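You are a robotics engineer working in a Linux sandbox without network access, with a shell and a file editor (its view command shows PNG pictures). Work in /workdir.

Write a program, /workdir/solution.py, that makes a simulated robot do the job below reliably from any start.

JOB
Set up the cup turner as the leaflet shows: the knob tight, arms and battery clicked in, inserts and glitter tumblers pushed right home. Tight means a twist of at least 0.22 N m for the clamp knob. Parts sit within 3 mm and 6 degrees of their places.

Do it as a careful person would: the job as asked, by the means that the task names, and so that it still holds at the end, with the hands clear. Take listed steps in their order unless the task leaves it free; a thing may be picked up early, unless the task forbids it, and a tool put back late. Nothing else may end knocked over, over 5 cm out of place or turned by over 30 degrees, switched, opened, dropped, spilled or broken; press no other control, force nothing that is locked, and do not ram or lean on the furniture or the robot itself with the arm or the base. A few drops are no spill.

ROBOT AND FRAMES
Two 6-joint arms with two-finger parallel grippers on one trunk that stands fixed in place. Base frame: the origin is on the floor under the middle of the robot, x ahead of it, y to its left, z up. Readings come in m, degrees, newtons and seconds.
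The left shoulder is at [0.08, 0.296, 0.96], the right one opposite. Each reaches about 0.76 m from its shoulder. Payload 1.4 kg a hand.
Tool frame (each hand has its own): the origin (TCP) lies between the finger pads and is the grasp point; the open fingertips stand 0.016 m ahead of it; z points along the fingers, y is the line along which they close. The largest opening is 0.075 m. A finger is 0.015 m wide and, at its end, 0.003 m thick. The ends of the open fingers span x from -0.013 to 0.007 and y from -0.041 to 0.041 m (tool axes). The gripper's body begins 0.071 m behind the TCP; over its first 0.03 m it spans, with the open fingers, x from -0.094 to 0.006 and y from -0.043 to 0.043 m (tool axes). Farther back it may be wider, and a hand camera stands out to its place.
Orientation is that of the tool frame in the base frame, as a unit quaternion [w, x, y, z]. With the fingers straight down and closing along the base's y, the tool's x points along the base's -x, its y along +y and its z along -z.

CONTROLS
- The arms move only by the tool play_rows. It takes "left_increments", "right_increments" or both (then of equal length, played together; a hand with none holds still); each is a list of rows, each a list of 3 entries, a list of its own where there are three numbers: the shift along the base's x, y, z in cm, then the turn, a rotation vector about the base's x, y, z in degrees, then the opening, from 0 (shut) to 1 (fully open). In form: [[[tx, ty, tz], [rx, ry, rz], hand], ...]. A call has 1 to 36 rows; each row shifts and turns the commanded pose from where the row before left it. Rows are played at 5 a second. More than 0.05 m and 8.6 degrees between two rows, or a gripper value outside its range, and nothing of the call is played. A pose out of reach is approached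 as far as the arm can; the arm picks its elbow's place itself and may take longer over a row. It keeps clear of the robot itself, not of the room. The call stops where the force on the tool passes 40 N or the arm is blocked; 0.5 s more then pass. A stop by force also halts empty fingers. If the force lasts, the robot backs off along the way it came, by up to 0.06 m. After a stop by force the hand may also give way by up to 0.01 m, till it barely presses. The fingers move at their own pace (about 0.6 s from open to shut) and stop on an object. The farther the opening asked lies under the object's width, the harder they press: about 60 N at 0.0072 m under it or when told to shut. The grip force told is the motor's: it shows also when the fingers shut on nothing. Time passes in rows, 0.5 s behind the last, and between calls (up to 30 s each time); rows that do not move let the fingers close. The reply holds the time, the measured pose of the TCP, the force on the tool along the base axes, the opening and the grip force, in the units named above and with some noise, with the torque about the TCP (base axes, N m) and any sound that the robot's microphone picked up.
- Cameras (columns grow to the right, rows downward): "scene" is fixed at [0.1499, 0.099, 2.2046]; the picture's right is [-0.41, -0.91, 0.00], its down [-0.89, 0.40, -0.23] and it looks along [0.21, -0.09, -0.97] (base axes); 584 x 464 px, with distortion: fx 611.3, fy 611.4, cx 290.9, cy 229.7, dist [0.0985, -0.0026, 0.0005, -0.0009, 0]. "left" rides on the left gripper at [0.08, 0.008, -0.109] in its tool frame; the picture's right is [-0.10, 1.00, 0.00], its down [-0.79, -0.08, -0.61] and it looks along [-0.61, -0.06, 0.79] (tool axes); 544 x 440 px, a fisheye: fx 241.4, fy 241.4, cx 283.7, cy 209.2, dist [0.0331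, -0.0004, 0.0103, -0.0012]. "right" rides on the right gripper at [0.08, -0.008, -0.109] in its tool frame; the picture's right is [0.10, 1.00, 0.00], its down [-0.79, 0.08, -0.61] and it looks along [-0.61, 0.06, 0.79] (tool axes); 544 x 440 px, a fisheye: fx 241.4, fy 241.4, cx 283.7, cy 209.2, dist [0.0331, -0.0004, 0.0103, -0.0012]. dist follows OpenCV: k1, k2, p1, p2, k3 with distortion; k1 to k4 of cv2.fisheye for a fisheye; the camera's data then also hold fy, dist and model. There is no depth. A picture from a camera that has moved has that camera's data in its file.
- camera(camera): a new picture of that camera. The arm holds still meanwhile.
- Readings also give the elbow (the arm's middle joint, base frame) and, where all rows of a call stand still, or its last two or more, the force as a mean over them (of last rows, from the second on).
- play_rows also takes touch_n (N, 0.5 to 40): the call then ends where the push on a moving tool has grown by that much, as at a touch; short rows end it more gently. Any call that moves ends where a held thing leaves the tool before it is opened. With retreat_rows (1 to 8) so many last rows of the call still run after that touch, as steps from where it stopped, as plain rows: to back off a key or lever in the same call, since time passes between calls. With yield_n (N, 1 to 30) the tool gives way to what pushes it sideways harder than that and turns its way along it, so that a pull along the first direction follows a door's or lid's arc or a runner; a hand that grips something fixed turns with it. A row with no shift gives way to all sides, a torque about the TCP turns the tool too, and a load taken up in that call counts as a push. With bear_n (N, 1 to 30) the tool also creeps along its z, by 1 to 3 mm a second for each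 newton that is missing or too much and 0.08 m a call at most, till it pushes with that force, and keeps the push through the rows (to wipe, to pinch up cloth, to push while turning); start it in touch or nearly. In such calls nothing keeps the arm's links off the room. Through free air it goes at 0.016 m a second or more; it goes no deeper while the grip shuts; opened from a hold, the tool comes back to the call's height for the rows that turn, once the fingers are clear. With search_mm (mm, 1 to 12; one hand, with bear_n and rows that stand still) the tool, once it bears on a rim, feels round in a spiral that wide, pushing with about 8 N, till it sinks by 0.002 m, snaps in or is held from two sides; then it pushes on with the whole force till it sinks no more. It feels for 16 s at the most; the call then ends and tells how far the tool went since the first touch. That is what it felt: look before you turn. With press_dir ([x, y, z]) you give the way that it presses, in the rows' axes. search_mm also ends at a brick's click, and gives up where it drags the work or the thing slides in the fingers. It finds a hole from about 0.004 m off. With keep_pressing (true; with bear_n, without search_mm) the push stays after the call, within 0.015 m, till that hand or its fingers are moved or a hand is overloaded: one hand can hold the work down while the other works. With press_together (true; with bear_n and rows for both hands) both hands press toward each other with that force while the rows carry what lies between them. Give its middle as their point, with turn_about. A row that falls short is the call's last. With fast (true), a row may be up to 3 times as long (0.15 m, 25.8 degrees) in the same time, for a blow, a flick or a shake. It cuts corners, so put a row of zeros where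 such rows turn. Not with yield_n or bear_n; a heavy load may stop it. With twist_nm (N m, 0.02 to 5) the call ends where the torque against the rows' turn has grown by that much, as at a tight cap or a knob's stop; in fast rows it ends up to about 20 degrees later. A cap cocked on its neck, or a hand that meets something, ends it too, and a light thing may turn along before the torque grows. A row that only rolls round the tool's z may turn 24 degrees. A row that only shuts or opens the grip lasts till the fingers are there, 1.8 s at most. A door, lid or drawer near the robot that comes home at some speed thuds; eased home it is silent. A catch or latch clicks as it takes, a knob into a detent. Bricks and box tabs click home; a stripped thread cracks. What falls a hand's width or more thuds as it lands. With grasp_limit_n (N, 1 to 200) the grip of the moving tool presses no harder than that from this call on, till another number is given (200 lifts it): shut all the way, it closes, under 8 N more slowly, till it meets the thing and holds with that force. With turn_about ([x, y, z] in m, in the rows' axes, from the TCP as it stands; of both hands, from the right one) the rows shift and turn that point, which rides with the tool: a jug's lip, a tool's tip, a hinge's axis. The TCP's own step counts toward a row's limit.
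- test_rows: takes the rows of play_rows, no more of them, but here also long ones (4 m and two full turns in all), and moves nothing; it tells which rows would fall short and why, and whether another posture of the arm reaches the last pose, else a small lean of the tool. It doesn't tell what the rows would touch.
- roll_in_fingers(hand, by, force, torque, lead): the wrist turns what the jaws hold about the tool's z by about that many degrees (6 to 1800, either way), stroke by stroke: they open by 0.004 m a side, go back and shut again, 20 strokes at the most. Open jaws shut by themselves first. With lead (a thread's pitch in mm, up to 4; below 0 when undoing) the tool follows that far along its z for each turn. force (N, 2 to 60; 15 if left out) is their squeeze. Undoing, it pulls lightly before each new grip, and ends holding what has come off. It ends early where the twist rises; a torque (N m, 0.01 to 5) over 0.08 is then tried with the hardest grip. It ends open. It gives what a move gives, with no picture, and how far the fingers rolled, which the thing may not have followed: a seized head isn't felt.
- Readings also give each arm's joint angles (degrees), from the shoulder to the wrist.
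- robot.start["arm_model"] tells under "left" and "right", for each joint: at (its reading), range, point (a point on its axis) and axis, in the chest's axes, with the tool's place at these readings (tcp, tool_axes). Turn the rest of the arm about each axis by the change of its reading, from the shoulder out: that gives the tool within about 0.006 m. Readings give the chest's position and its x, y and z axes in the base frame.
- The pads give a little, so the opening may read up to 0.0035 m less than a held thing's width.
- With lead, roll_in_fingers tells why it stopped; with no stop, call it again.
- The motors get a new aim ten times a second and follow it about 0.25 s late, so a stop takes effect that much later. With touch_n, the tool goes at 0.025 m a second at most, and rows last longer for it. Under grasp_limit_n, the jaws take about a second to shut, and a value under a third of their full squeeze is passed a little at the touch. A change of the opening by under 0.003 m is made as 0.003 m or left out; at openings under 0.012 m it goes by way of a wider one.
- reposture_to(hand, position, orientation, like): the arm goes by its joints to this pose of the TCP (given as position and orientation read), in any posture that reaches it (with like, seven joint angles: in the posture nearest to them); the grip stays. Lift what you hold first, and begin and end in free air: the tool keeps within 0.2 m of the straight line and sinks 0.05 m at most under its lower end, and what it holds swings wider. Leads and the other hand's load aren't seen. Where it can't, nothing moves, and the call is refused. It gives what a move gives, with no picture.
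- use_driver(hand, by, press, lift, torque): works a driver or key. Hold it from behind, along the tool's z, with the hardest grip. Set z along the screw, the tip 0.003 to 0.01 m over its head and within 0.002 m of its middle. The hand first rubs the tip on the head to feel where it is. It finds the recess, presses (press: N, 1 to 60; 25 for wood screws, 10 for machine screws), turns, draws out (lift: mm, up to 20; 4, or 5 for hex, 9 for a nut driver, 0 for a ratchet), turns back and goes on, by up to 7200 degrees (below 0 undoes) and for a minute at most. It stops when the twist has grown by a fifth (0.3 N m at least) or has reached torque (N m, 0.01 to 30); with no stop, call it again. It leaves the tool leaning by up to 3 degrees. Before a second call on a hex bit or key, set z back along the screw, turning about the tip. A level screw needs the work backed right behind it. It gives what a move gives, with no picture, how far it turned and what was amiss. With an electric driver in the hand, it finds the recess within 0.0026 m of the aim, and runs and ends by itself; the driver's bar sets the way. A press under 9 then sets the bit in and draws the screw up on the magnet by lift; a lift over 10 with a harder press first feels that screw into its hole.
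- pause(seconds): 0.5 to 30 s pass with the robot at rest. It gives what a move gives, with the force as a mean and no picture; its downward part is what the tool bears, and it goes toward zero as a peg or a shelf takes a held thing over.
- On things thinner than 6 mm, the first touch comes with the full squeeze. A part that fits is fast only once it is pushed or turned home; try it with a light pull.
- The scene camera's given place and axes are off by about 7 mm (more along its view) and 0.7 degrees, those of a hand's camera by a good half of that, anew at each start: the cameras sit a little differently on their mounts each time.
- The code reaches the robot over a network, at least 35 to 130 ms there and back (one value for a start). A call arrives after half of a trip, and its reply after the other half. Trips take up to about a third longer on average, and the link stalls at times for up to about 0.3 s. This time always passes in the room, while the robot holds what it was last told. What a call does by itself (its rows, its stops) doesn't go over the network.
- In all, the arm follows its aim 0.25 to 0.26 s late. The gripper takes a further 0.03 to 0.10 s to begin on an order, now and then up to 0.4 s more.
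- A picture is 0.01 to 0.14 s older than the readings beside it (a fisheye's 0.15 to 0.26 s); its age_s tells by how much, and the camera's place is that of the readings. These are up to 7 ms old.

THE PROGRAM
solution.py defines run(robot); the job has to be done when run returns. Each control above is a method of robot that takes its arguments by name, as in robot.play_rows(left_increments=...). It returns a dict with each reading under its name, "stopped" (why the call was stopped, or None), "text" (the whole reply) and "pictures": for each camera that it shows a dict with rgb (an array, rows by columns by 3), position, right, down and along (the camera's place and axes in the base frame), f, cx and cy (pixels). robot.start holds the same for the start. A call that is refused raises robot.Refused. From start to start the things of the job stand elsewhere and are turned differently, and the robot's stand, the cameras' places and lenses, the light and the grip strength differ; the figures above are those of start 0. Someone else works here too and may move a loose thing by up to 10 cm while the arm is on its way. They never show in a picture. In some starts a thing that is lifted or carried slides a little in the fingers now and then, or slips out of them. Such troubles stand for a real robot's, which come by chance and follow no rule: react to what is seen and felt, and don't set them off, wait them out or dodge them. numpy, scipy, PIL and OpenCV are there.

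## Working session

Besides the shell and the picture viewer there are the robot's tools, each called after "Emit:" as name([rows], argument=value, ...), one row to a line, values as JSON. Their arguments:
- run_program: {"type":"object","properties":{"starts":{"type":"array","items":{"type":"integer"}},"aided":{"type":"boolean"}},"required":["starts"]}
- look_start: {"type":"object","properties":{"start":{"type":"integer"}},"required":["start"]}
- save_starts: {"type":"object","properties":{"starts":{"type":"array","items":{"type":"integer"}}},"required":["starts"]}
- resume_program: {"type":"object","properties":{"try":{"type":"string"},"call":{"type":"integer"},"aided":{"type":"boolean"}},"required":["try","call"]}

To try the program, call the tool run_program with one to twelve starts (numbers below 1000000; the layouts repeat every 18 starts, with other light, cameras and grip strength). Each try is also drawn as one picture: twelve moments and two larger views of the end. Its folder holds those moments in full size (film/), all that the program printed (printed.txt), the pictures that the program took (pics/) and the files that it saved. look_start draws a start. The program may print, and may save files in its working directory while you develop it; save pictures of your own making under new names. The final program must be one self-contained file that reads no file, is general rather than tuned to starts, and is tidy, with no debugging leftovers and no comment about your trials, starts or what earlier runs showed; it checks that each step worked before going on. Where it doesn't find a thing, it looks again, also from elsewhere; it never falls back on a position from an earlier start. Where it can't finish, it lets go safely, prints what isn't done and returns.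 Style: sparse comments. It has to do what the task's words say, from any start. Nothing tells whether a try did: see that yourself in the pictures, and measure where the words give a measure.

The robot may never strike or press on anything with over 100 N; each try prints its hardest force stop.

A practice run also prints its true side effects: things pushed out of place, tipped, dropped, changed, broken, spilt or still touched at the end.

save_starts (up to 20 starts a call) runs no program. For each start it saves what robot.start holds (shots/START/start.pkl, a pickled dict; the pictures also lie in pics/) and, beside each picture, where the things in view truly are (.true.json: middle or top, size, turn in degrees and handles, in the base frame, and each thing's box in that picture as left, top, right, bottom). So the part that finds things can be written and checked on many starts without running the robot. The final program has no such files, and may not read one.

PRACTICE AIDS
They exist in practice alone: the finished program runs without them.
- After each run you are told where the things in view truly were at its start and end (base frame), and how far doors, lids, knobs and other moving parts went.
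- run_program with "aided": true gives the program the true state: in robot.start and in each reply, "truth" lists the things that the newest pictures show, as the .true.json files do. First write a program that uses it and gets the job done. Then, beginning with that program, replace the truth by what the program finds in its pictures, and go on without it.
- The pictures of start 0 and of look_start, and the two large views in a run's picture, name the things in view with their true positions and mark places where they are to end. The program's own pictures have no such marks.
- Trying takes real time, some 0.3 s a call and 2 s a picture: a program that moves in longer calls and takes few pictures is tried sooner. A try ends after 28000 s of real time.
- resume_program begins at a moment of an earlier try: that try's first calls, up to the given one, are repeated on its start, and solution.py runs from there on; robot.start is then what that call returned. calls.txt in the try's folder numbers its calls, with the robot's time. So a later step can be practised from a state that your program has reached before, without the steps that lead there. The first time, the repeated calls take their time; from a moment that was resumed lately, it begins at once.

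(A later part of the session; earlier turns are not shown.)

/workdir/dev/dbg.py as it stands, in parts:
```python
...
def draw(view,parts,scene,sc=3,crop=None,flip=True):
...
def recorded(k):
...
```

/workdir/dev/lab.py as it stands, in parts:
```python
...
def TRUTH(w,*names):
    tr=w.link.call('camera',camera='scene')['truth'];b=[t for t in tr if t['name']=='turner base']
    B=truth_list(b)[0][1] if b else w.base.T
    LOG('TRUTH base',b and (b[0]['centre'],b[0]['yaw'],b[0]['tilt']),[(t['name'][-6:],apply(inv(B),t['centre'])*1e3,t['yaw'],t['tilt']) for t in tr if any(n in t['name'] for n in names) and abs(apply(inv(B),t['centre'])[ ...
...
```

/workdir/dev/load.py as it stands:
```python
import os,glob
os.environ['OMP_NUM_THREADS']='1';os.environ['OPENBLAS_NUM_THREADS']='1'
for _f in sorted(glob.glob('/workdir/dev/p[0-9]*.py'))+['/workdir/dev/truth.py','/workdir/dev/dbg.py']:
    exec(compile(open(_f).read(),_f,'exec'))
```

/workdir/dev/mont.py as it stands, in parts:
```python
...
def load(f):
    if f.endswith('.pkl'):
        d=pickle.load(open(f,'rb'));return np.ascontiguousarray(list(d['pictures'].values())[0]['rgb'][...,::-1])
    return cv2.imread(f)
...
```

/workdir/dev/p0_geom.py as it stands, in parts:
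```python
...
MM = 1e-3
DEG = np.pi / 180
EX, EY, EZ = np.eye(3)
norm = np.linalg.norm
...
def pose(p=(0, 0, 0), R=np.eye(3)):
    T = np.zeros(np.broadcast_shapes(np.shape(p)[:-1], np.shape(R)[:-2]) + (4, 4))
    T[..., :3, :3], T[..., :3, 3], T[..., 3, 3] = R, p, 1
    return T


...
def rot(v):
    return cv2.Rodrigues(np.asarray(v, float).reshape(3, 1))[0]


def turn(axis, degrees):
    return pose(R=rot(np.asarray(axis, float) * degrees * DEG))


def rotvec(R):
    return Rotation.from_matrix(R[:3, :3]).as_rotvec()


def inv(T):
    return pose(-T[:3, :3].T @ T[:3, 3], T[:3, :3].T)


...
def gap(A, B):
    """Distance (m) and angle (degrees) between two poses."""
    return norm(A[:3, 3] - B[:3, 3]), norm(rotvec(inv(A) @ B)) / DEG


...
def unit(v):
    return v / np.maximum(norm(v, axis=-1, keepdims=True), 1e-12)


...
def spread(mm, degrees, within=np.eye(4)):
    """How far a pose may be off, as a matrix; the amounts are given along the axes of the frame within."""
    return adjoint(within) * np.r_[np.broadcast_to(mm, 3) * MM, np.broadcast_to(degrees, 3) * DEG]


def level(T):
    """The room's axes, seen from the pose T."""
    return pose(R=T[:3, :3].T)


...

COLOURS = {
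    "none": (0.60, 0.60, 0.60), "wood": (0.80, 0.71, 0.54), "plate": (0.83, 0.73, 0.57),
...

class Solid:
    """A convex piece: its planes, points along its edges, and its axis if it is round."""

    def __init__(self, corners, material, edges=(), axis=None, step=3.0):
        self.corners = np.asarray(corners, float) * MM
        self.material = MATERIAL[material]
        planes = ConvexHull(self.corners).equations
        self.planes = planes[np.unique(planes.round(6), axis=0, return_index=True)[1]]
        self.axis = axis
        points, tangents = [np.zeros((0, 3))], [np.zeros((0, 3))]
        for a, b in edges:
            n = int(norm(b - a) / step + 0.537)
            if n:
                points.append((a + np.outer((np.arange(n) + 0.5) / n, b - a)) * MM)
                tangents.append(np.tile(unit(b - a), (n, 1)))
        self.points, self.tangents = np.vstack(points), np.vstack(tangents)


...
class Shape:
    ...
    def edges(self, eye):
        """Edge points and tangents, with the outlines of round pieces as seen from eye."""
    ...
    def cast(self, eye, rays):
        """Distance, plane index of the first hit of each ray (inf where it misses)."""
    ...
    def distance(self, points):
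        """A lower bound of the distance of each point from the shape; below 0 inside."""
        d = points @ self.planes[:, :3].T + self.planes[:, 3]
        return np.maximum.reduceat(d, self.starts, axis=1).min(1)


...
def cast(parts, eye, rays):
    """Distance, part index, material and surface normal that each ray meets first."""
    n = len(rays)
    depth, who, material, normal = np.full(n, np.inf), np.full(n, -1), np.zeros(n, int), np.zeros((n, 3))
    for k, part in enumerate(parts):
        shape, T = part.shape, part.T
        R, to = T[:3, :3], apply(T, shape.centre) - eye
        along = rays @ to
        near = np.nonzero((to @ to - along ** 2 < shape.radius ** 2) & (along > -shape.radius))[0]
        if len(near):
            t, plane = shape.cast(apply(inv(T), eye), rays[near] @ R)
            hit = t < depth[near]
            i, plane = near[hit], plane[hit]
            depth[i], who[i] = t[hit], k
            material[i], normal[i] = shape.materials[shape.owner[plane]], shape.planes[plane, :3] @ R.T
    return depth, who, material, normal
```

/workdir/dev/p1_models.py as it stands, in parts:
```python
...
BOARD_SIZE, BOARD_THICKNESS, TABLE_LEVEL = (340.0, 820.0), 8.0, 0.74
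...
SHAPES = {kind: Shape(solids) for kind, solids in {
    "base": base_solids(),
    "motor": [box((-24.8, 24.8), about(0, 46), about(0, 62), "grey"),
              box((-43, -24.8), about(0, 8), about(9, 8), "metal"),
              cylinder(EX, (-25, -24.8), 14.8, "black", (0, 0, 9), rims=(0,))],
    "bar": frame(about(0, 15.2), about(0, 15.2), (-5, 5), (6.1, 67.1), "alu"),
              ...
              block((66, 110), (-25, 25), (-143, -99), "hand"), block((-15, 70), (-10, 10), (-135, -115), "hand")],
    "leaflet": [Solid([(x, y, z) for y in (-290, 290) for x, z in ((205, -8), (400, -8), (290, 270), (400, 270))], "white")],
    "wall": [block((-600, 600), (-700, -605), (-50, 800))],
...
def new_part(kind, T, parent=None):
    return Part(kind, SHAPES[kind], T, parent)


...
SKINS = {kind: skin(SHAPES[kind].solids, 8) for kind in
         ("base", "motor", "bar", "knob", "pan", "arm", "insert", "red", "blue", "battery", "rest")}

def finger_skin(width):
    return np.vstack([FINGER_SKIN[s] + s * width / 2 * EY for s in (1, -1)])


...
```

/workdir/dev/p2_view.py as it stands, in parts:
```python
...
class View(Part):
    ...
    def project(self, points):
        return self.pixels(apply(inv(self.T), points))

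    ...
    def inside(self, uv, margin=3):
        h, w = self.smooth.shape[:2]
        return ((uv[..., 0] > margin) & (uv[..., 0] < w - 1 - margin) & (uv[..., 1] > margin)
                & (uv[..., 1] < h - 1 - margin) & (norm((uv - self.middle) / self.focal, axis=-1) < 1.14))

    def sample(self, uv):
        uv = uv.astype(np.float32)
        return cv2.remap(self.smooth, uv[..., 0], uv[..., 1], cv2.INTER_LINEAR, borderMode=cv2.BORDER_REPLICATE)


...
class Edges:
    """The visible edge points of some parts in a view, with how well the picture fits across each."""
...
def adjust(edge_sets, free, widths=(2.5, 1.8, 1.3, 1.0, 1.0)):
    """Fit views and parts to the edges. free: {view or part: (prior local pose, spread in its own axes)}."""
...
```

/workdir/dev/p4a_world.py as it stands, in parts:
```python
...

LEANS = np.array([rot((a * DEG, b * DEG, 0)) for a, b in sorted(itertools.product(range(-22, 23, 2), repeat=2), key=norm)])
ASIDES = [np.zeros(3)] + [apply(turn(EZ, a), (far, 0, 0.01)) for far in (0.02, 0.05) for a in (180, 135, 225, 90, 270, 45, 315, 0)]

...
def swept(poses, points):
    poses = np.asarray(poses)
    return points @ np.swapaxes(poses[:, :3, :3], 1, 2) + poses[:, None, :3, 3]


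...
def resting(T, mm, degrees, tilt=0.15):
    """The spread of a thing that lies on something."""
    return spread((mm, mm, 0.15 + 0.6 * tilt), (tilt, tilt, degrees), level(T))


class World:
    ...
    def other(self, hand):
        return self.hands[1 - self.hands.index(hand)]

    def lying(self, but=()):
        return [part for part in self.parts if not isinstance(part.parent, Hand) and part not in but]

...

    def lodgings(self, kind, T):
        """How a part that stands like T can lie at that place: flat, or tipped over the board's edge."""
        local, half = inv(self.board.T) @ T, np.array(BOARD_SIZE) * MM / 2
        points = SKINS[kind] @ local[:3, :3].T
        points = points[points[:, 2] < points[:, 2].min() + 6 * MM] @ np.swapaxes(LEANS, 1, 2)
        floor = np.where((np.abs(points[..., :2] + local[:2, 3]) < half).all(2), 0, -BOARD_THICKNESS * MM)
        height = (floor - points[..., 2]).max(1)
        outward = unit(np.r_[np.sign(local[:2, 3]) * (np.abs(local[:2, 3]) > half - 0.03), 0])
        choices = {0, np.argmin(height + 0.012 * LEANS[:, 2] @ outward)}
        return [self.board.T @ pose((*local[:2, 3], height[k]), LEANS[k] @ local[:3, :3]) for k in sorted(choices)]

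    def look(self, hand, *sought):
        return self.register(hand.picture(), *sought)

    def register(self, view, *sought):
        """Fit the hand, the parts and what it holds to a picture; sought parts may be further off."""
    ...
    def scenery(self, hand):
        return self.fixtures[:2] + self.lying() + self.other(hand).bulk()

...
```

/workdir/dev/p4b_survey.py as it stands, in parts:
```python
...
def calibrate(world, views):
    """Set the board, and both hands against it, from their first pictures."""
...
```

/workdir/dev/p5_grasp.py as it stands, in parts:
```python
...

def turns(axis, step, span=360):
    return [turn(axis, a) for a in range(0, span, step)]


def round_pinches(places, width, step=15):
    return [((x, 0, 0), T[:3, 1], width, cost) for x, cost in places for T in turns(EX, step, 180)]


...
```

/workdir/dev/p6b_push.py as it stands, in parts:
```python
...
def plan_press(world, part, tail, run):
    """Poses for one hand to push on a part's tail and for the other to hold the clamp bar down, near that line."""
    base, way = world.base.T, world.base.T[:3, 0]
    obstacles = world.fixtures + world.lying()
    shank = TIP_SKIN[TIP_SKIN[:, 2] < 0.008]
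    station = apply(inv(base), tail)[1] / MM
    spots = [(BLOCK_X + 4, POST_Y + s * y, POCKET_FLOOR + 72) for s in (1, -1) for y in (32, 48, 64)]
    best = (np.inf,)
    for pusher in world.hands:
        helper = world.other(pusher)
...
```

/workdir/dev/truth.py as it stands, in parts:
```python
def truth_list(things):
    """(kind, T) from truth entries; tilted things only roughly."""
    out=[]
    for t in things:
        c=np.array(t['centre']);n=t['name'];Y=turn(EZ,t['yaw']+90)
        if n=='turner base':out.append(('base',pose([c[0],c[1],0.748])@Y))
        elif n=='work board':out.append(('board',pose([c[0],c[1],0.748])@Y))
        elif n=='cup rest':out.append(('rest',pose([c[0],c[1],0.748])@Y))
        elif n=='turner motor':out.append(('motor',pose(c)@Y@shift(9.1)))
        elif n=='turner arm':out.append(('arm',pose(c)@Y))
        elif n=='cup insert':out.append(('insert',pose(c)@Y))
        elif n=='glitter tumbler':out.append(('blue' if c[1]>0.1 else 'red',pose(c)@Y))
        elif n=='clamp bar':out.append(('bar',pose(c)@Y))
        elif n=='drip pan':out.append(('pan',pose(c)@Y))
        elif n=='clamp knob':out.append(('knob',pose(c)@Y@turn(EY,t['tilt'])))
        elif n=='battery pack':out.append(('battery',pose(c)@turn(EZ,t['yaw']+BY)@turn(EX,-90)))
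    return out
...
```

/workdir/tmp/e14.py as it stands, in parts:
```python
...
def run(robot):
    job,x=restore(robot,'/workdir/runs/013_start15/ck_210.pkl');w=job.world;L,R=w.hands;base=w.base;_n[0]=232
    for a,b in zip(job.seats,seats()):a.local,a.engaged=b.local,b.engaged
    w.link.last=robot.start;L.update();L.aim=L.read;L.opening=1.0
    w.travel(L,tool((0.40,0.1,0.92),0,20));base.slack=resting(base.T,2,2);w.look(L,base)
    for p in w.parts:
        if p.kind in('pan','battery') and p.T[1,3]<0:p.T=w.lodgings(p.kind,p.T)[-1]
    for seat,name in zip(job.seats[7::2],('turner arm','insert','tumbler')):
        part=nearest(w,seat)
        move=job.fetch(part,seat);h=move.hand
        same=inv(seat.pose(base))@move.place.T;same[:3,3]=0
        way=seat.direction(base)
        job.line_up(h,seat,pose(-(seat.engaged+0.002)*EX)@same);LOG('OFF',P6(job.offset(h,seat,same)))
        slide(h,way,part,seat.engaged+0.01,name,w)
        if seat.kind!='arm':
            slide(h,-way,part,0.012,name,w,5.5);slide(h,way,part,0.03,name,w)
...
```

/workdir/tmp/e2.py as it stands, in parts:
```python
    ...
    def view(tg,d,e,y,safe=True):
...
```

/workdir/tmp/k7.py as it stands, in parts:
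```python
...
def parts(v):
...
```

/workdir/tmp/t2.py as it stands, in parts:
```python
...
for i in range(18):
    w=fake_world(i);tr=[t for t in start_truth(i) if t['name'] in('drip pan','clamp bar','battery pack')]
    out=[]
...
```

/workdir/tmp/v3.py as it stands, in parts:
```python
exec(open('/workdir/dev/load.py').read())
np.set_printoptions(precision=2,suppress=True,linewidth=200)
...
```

```bash
cd /workdir; python3 - <<'E'
p='dev/p1_models.py';s=open(p).read()
s=s.replace('''def finger_skin(width):''','''def patches(shape, count):
    """Equal patches of the open surface: their middles, normals (as long as the area) and materials."""
    rng = np.random.default_rng(0)
    hulls = [ConvexHull(solid.corners) for solid in shape.solids]
    triangles = np.vstack([hull.points[hull.simplices] for hull in hulls])
    normals = np.vstack([hull.equations[:, :3] for hull in hulls])
    materials = np.repeat(shape.materials, [len(hull.simplices) for hull in hulls])
    areas = norm(np.cross(triangles[:, 1] - triangles[:, 0], triangles[:, 2] - triangles[:, 0]), axis=1) / 2
    k = np.searchsorted(np.cumsum(areas), (np.arange(8 * count) + 0.5) / (8 * count) * areas.sum())
    points = np.einsum("nc,ncx->nx", rng.dirichlet((1, 1, 1), len(k)), triangles[k])
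    bare = np.nonzero(shape.distance(points + 0.05 * MM * normals[k]) > 0)[0]
    pick = bare[np.linspace(0, len(bare) - 1, count).astype(int)]
    return points[pick], normals[k[pick]] * areas.sum() * len(bare) / len(k) / count, materials[k[pick]]


PATCHES = {kind: patches(SHAPES[kind], 900 if kind == "base" else 400) for kind in SKINS}


def finger_skin(width):''')
open(p,'w').write(s)
p='dev/p0_geom.py';s=open(p).read()
a=s.index('COLOURS = {');b=s.index('class Solid')
s=s[:a]+'''# Colour; then mean and spread of brightness, redness and blueness as logarithms against the board's.
MATERIALS = {
    "none": ((0.60, 0.60, 0.60), (-0.5, 0.1, -0.1), (9, 9, 9)),
    "wood": ((0.80, 0.71, 0.54), (-0.15, 0.23, -0.28), (0.35, 0.04, 0.05)),
    "plate": ((0.83, 0.73, 0.57), (-0.2, 0.22, -0.26), (0.4, 0.04, 0.05)),
    "board": ((0.58, 0.69, 0.79), (-0.12, 0.0, 0.0), (0.3, 0.03, 0.035)),
    "rest": ((0.55, 0.46, 0.32), (-0.85, 0.24, -0.29), (0.45, 0.05, 0.07)),
    "black": ((0.13, 0.13, 0.13), (-1.55, 0.14, -0.09), (0.4, 0.06, 0.07)),
    "grey": ((0.56, 0.59, 0.62), (-0.5, 0.075, -0.035), (0.42, 0.04, 0.045)),
    "white": ((0.90, 0.90, 0.87), (-0.05, 0.125, -0.10), (0.35, 0.03, 0.035)),
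    "metal": ((0.62, 0.60, 0.56), (-0.65, 0.17, -0.2), (0.35, 0.08, 0.12)),
    "alu": ((0.85, 0.86, 0.87), (0.08, 0.12, -0.085), (0.3, 0.04, 0.04)),
    "pink": ((0.88, 0.62, 0.69), (-0.25, 0.45, 0.02), (0.35, 0.1, 0.045)),
    "green": ((0.30, 0.70, 0.36), (-0.65, -0.53, -0.55), (0.4, 0.08, 0.08)),
    "bore": ((0.08, 0.25, 0.10), (-1.9, -0.3, -0.47), (0.4, 0.25, 0.17)),
    "red": ((0.55, 0.06, 0.08), (-1.35, 1.45, -0.04), (0.35, 0.35, 0.07)),
    "blue": ((0.12, 0.25, 0.66), (-0.85, -0.32, 0.64), (0.35, 0.1, 0.15)),
    "orange": ((0.92, 0.48, 0.15), (-0.7, 0.7, -0.7), (0.45, 0.13, 0.18)),
    "hand": ((0.10, 0.10, 0.10), (-1.4, 0.15, -0.1), (0.5, 0.05, 0.05)),
}
MATERIAL = {name: i for i, name in enumerate(MATERIALS)}
ALBEDO, TINT, TINT_SPREAD = np.array(list(MATERIALS.values()), np.float32).transpose(1, 0, 2)


'''+s[b:]
s=s.replace('''        near = np.nonzero((to @ to - along ** 2 < shape.radius ** 2) & (along > -shape.radius))[0]
        if len(near):
''','''        close = np.nonzero((to @ to - along ** 2 < shape.radius ** 2) & (along > -shape.radius))[0]
        for near in (close[i:i + 4000] for i in range(0, len(close), 4000)):
''')
open(p,'w').write(s)
p='dev/p1_models.py';s=open(p).read()
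s=s.replace('''(290, 270), (400, 270))], "white")]''','''(290, 270), (400, 270))], "none")]''')
open(p,'w').write(s)
p='dev/p4a_world.py';s=open(p).read()
a=s.index('    def lodgings(');b=s.index('    def look(')
s=s[:a]+s[b:]
s=s.replace("LEANS = np.array([rot((a * DEG, b * DEG, 0)) for a, b in sorted(itertools.product(range(-22, 23, 2), repeat=2), key=norm)])\n","")
open(p,'w').write(s)
E
cat > dev/p4c_find.py <<'E'

# ---------------------------------------------------------------- finding parts

SIDES = [np.eye(4), turn(EX, 90), turn(EX, -90), turn(EY, 90), turn(EY, -90), turn(EX, 180)]
ALIKE = {"bar": [A @ B for A in turns(EZ, 180) for B in turns(EY, 180)], "knob": turns(EZ, 60), "pan": turns(EZ, 180),
         "arm": turns(EX, 90), "insert": [A @ B for A in turns(EZ, 180) for B in turns(EX, 5)],
         "red": turns(EX, 5), "blue": turns(EX, 5), "rest": turns(EZ, 180)}


def likest(kind, T, other):
    """Of the poses that look the same as T, the one turned most like the other."""
    return max((T @ S for S in ALIKE.get(kind, [np.eye(4)])), key=lambda U: np.trace(U[:3, :3].T @ other[:3, :3]))


class Evidence:
    """What a picture shows that the known things don't explain."""

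    def __init__(self, view, scene):
        self.view, self.eye = view, view.T[:3, 3]
        h, w = view.smooth.shape[:2]
        uv = np.stack(np.meshgrid(np.arange(0.5, w, 2), np.arange(0.5, h, 2)), -1)
        self.rays = view.rays(uv).reshape(-1, 3)
        self.depth, _, self.material, _ = cast(scene + view.own, self.eye, self.rays)
        self.depth[~view.inside(uv).ravel()] = 0
        self.size = uv.shape[:2]
        colour = view.sample(uv).reshape(-1, 3)
        board = colour[(self.material == MATERIAL["board"]) & (self.depth > 0)]
        board = np.median(board, 0) if len(board) > 100 else ALBEDO[MATERIAL["board"]]
        mix = np.array([(1 / 3, 1 / 3, 1 / 3), (1, -1, 0), (0, -1, 1)], np.float32)
        self.tint = np.log((view.smooth + 0.08) / (board + 0.08)) @ mix.T
        self.explain()

    def misfit(self, tint, material):
        return 0.5 * (((tint - TINT[material]) / TINT_SPREAD[material]) ** 2).sum(-1)

    def explain(self):
        material = self.material.reshape(self.size).repeat(2, 0).repeat(2, 1)
        near = [np.roll(material, d, axis) for d in (-2, 2) for axis in (0, 1)]
        self.explained = np.minimum(np.min([self.misfit(self.tint, m) for m in near], 0), 5)

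    def add(self, part):
        depth, _, material, _ = cast([part], self.eye, self.rays)
        nearer = depth < self.depth
        self.depth[nearer], self.material[nearer] = depth[nearer], material[nearer]
        self.explain()

    def gain(self, points, materials):
        """How much better (-1 to 1) the picture is explained with these materials there, and where that is seen."""
        uv = np.rint(self.view.project(points)).astype(int)
        u, v = (np.clip(uv[..., k], 0, self.tint.shape[1 - k] - 1) for k in (0, 1))
        seen = norm(points - self.eye, axis=-1) < self.depth.reshape(self.size)[v // 2, u // 2] + 4 * MM
        return np.clip((self.explained[v, u] - self.misfit(self.tint[v, u], materials)) / 3, -1, 1), seen

    def weigh(self, kind, poses):
        """For a part at each pose: the gain summed over its outline, and the size of that outline."""
        points, normals, materials = PATCHES[kind]
        points = swept(poses, points)
        to = self.eye - points
        size = (normals @ np.swapaxes(poses[:, :3, :3], 1, 2) * to).sum(-1) / norm(to, axis=-1) ** 3
        pick = np.nonzero(size > 0)
        gain, seen = self.gain(points[pick], materials[pick[1]])
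        return [np.bincount(pick[0], size[pick] * seen * g, len(poses)) for g in (gain, 1)]


class Relief:
    """The height of what lies on the table."""

    STEP, CORNER, SIZE = 0.003, np.array([0.05, -0.75]), (270, 500)

    def __init__(self, parts):
        self.grid = np.stack(np.meshgrid(*map(np.arange, self.SIZE), indexing="ij"), -1) * self.STEP + self.CORNER
        eye = np.array([0.45, 0, 300.0])
        rays = unit(np.c_[self.grid.reshape(-1, 2), np.full(np.prod(self.SIZE), TABLE_LEVEL)] - eye)
        height = np.maximum(eye[2] + cast(parts, eye, rays)[0] * rays[:, 2], TABLE_LEVEL - 0.1)
        self.height = cv2.erode(height.reshape(self.SIZE), np.ones((2, 2)))

    def at(self, points):
        cell = np.clip(((points[..., :2] - self.CORNER) / self.STEP + 1).astype(int), 0, np.array(self.SIZE) - 1)
        return self.height[cell[..., 0], cell[..., 1]]

    def lowest(self, kind, poses):
        """The height at which a part comes to lie in each of these poses."""
        points = swept(poses, np.vstack([SHAPES[kind].corners, PATCHES[kind][0][::3]]))
        return poses[:, 2, 3] + (self.at(points) - points[..., 2]).max(1)


class Finder:
    """Looks for parts in some pictures, by their colours first and then by their edges."""

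    def __init__(self, world, views, lost=()):
        self.world, self.lost = world, list(lost)
        self.evidence = [Evidence(view, self.scene(view)) for view in views]

    def scene(self, view):
        return [p for p in self.world.scenery(view.hand) + self.world.fixtures[2:3] if p not in self.lost]

    def add(self, part):
        for evidence in self.evidence:
            evidence.add(part)

    def peaks(self, kind, relief, near, count=3):
        material, size = np.bincount(PATCHES[kind][2]).argmax(), np.ptp(SHAPES[kind].corners, axis=0)
        grid = relief.grid[::2, ::2]
        ground = relief.height[::2, ::2]
        total = np.zeros_like(ground)
        for share in (0.5, 0.9):
            gain, seen = map(np.array, zip(*(e.gain(np.dstack([grid, ground + share * np.median(size) / 2 + share * size.min() / 2]), material)
                                             for e in self.evidence)))
            total += (gain * seen).sum(0) / (seen.sum(0) + 1)
        total = cv2.GaussianBlur(total, (0, 0), np.sqrt(np.prod(np.sort(size)[1:])) / 5 / (2 * relief.STEP))
        total[ground < TABLE_LEVEL - 0.01] = -9
        if near is not None:
            total -= 2 * (norm(grid - near[:2], axis=-1) / 0.2) ** 4
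        found = []
        for _ in range(count):
            k = np.unravel_index(total.argmax(), total.shape)
            found.append(np.r_[grid[k], ground[k]])
            total[norm(grid - grid[k], axis=-1) < 0.5 * size.max() + 0.015] = -9
        return found

    def climb(self, kind, relief, evidence, poses, rounds, keep):
        """Shake the poses into the ones that explain the pictures best."""
        rng, size = np.random.default_rng(0), SHAPES[kind].radius
        tilts = kind not in ("base", "rest")

        def merit(poses):
            floor = relief.lowest(kind, poses)
            poses[:, 2, 3] = np.clip(poses[:, 2, 3], floor, floor + 0.012 * tilts)
            gain, outline = np.sum([e.weigh(kind, poses) for e in evidence], 0)
            return gain - outline.mean() * 4 * (poses[:, 2, 3] - floor + 0.7 * (poses[:, 2, 3] - TABLE_LEVEL))

        poses[:, 2, 3] = 0
        value = merit(poses)
        for k in range(rounds):
            poses = poses[np.argsort(-value)[:max(int(keep * 0.8 ** k), 6)]]
            scale = 0.75 ** k * rng.uniform(0.2, 1, (len(poses), 14, 1))
            scale[:, 0] = 0
            shifts, turned = (rng.normal(size=(len(poses), 14, 3)) * scale * s for s in (0.25 * size, (0.2 * tilts, 0.2 * tilts, 0.3)))
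            tried = pose(poses[:, None, :3, 3] + shifts,
                         Rotation.from_rotvec(turned.reshape(-1, 3)).as_matrix().reshape(-1, 14, 3, 3) @ poses[:, None, :3, :3])
            values = merit(tried.reshape(-1, 4, 4)).reshape(-1, 14)
            poses, value = tried[np.arange(len(poses)), values.argmax(1)], values.max(1)
        return poses[np.argsort(-value)]

    def judge(self, kind, T, evidence, relief):
        """Fit the edges of a part at about T; gives the pose and how well it is borne out (about 1 if right)."""
        part, tilt = new_part(kind, T), 0.1 if kind in ("base", "rest") else 4.0
        prior = {part: (T, spread((3, 3, 0.5 * tilt), (tilt, tilt, 6), level(T)))}
        scenes = [self.scene(e.view) + [part] for e in evidence]
        for reach, widths in ((6, (4, 3, 2)), (4, (1.8, 1.3, 1, 1))):
            edge_sets = [Edges(e.view, [part], scene, reach) for e, scene in zip(evidence, scenes)]
            adjust(edge_sets, prior, widths)
        counts = [edges.count for edges in edge_sets]
        quality = np.dot([edges.quality() for edges in edge_sets], counts) / (sum(counts) + 10)
        gain, outline = np.sum([e.weigh(kind, part.T[None]) for e in evidence], 0)[:, 0]
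        return part.T, quality + gain / (outline + 1e-3), gain

    def find(self, kind, near=None, before=np.eye(4)):
        """The likeliest pose of such a part, and its merit; before is how it stood when last seen."""
        relief = Relief(self.world.fixtures[:2] + [p for p in self.world.lying(self.lost) if kind not in ("base", "rest")])
        sides = SIDES[:1] if kind in ("base", "rest") else SIDES
        turned = np.array([Y @ S for S in sides for Y in turns(EZ, 20)])
        found = []
        for peak in self.peaks(kind, relief, near):
            outlines = [e.weigh(kind, pose(peak + 0.02 * EZ)[None])[1][0] for e in self.evidence]
            evidence = [self.evidence[k] for k in np.argsort(outlines)[::-1][:4]]
            poses = self.climb(kind, relief, evidence, pose(peak, turned[:, :3, :3]), 3, 40)
            gain, outline = np.sum([e.weigh(kind, poses[:1]) for e in evidence], 0)[:, 0]
            if gain > 0:
                found.append((gain / (outline + 1e-3), evidence, poses))
        judged = []
        for share, evidence, poses in found:
            if share > max(f[0] for f in found) - 0.25:
                poses = self.climb(kind, relief, evidence, poses, 9, 24)
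                judged += [self.judge(kind, T, evidence, relief) for T in poses[:5]]
        if not judged:
            return before, 0.0
        T, merit, _ = max(judged, key=lambda j: j[1])
        return likest(kind, T, before), merit
E
python3 - <<'E'
p='/workdir/dev/p5_grasp.py';s=open(p).read()
a=s.index('def turns(');b=s.index('def round_pinches')
t=s[a:b];s=s[:a]+s[b:];open(p,'w').write(s)
p='/workdir/dev/p0_geom.py';s=open(p).read()
s=s.replace('def rotvec(R)',t+'def rotvec(R)');open(p,'w').write(s)
E
cat > tmp/v4.py <<'E'
exec(open('/workdir/dev/load.py').read())
np.set_printoptions(precision=2,suppress=True,linewidth=200)
NM={'base':'turner base','motor':'turner motor','red':'glitter tumbler','blue':'glitter tumbler','insert':'cup insert','pan':'drip pan','battery':'battery pack','rest':'cup rest','bar':'clamp bar','arm':'turner arm','knob':'clamp knob'}
for k in map(int,sys.argv[1:]):
    w,views,th=recorded(k);t0=time.time();tl=truth_list(th);B=[T for kk,T in tl if kk=='board'][0]
    calibrate(w,views);F=Finder(w,views);out=[]
    for kind in 'base red blue insert insert pan pan battery rest rest motor motor bar arm arm knob'.split():
        T,m=F.find(kind);p=new_part(kind,T);p.slack=resting(T,1.5,2,2);w.parts.append(p);F.add(p)
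        if kind=='base':
            p.slack=resting(T,2,1)
            for v in views:w.register(v)
            F=Finder(w,views)
        U=B@inv(w.board.T)@p.T;G=min([T for kk,T in tl if kk==kind],key=lambda G:gap(G,U)[0]);d,a=gap(likest(kind,U,G),G)
        out.append('%s %.2f'%(kind[:3],m)+(' !%.0f/%.0f'%(d*1e3,a) if d>.003 or a>4 else ''))
    print(k,'|'.join(out),'%.0fs'%(time.time()-t0),flush=True)
    cv2.imwrite(f'tmp/s{k}.png',np.hstack([draw(views[j],w.parts,w.scenery(views[j].hand),2) for j in(1,6)]))
E
(python3 tmp/v4.py 108 111 113 114 115 116 & python3 tmp/v4.py 117 118 119 121 122 125; wait)
```

```text
108 bas 0.24 !428/27|red 1.31|blu 1.36 !4/1|ins 1.30|ins 1.21|pan 1.34 !4/8|pan 1.21 !7/3|bat 0.00 !1028/125|res 0.81 !279/90|res 0.49 !263/90|mot 0.66 !152/95|mot 0.56 !15/159|bar 1.42 !3/0|arm 0.71 !367/90|arm 0.70 !329/90|kno 0.98 !282/73 56s
117 bas 0.24 !447/79|red 1.44|blu 1.41 !3/2|ins 1.28 !4/2|ins 1.26|pan 1.42 !5/2|pan 1.16|bat 0.95 !2/163|res 0.51 !247/8|res 0.39 !182/4|mot 0.70 !135/133|mot 0.53 !141/169|bar 1.41 !3/9|arm 1.15 !2/5|arm 0.71 !352/94|kno 0.98 !292/102 57s
111 bas 0.24 !385/36|red 1.37|blu 1.34|ins 1.33|ins 1.28|pan 1.44|pan 1.40 !4/2|bat 0.93 !3/175|res 1.00 !281/90|res 0.94 !263/90|mot 0.98 !1/179|mot 0.66 !14/178|bar 1.37 !4/1|arm 1.09|arm 0.00 !886/0|kno 1.00 !287/76 57s
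118 bas 0.21 !439/145|red 1.30|blu 1.35|ins 1.33|ins 1.22|pan 1.41 !1/8|pan 1.34 !4/4|bat 1.03 !2/144|res 0.94 !264/88|res 0.82 !262/90|mot 0.79 !8/160|mot 0.61 !6/13|bar 1.46 !3/1|arm 1.25|arm 1.17|kno 0.96 !231/28 59s
119 bas 0.20 !423/26|red 1.40|blu 1.51|ins 1.35|ins 1.22|pan 1.47 !2/10|pan 1.23 !4/174|bat 0.64 !1/178|res 0.62 !287/88|res 0.49 !179/2|mot 1.00|mot 0.91|bar 1.19|arm 1.18|arm 1.11|kno 1.02 !140/28 68s
113 bas 0.27 !516/153|red 1.43|blu 1.49|ins 1.30|ins 1.25|pan 1.38|pan 1.11 !2/7|bat 0.99 !2/180|res 0.39 !263/87|res 0.00 !873/0|mot 0.63 !13/174|mot 0.55 !1/179|bar 0.54 !484/7|arm 1.02 !363/29|arm 0.68 !159/100|kno 0.92 !320/76 72s
114 bas 0.26 !400/119|red 1.43|blu 1.45|ins 1.29|ins 1.21|pan 1.43|pan 1.41|bat 0.89 !2/173|res 0.45 !259/33|res 0.17 !252/88|mot 0.81 !132/92|mot 0.62 !6/180|bar 0.94 !505/13|arm 0.87 !77/176|arm 0.60 !306/88|kno 1.02 !365/112 57s
121 bas 0.15 !425/71|red 1.31 !3/3|blu 1.41|ins 1.26|ins 1.21|pan 1.39|pan 1.33 !3/10|bat 1.12 !2/180|res 0.71 !284/1|res 0.50 !236/3|mot 1.00 !3/180|mot 0.82 !1/180|bar 1.34 !4/2|arm 1.13|arm 1.07|kno 1.01 !224/60 64s
115 bas 0.00 !887/2|red 1.47|blu 1.44 !4/1|ins 1.30|ins 1.26|pan 1.31 !2/8|pan 1.25 !5/177|bat 1.22 !3/169|res 0.57 !279/90|res 0.32 !269/90|mot 0.70 !130/131|mot 0.68 !4/177|bar 0.45 !512/16|arm 0.64 !488/5|arm 0.22 !491/92|kno 1.04 !259/21 51s
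122 bas 0.18 !424/150|red 1.42|blu 1.40 !3/1|ins 1.31|ins 1.31|pan 1.28 !5/177|pan 0.85 !4/15|bat 1.11 !3/180|res 0.74 !281/85|res 0.52 !181/5|mot 1.02|mot 0.94 !3/178|bar 1.49|arm 1.29|arm 1.27|kno 1.02 !160/60 59s
116 bas 0.30 !475/162|red 1.39|blu 1.48|ins 1.29|ins 1.18|pan 1.22 !5/12|pan 1.21|bat 0.73 !1/178|res 0.29 !265/86|res 0.00 !869/1|mot 0.48 !9/16|mot 0.36 !168/106|bar 0.86 !136/8|arm 0.85 !108/94|arm 0.40 !128/88|kno 1.20 !2/100 58s
125 bas 0.32 !477/56|red 1.36|blu 1.42|ins 1.34|ins 1.23|pan 1.39|pan 1.32|bat 0.00 !1015/108|res 0.94 !271/87|res 0.85 !262/90|mot 0.95 !1/179|mot 0.59 !6/159|bar 1.24|arm 1.21|arm 1.04|kno 1.00 !253/29 55s
```

```bash
cd /workdir && wc -l dev/*.py && ls tmp | head -100
```

```text
    40 dev/bundle.py
    51 dev/dbg.py
    43 dev/dims.py
    36 dev/kin.py
    83 dev/lab.py
     4 dev/load.py
    16 dev/mont.py
   267 dev/p0_geom.py
   138 dev/p1_models.py
   212 dev/p2_view.py
   296 dev/p3_hand.py
   178 dev/p4a_world.py
    43 dev/p4b_survey.py
   179 dev/p4c_find.py
   162 dev/p5_grasp.py
    39 dev/p6a_seats.py
    92 dev/p6b_push.py
    88 dev/p7_job.py
    21 dev/show.py
    19 dev/truth.py
    39 dev/xlib.py
  2046 total
D.pkl
F.pkl
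a.png
b.png
body.pkl
by.py
c.py
cams.pkl
col108.pkl
col111.pkl
col113.pkl
col114.pkl
col115.pkl
col116.pkl
col117.pkl
col118.pkl
col119.pkl
col121.pkl
col122.pkl
col125.pkl
dry.py
e1.py
e10.py
e11.py
e12.py
e13.py
e14.py
e15.py
e16.py
e2.py
e3.py
e4.py
e5.py
e6.py
e7.py
e8.py
e9.py
f1.py
f2.py
f3.py
f4.py
f5.py
g0.png
g1.png
g2.png
hold.py
k1.py
k2.py
k3.py
k4.py
k5.py
k6.py
k7.py
k8.py
kin.pkl
mounts.pkl
r1.py
r2.py
reach.py
rect.py
s108.png
s111.png
s113.png
s114.png
s115.png
s116.png
s117.png
s118.png
s119.png
s121.png
s122.png
s125.png
t1.py
t2.py
tab.py
v1.py
v2.py
v3.py
v4.py
z.py
```

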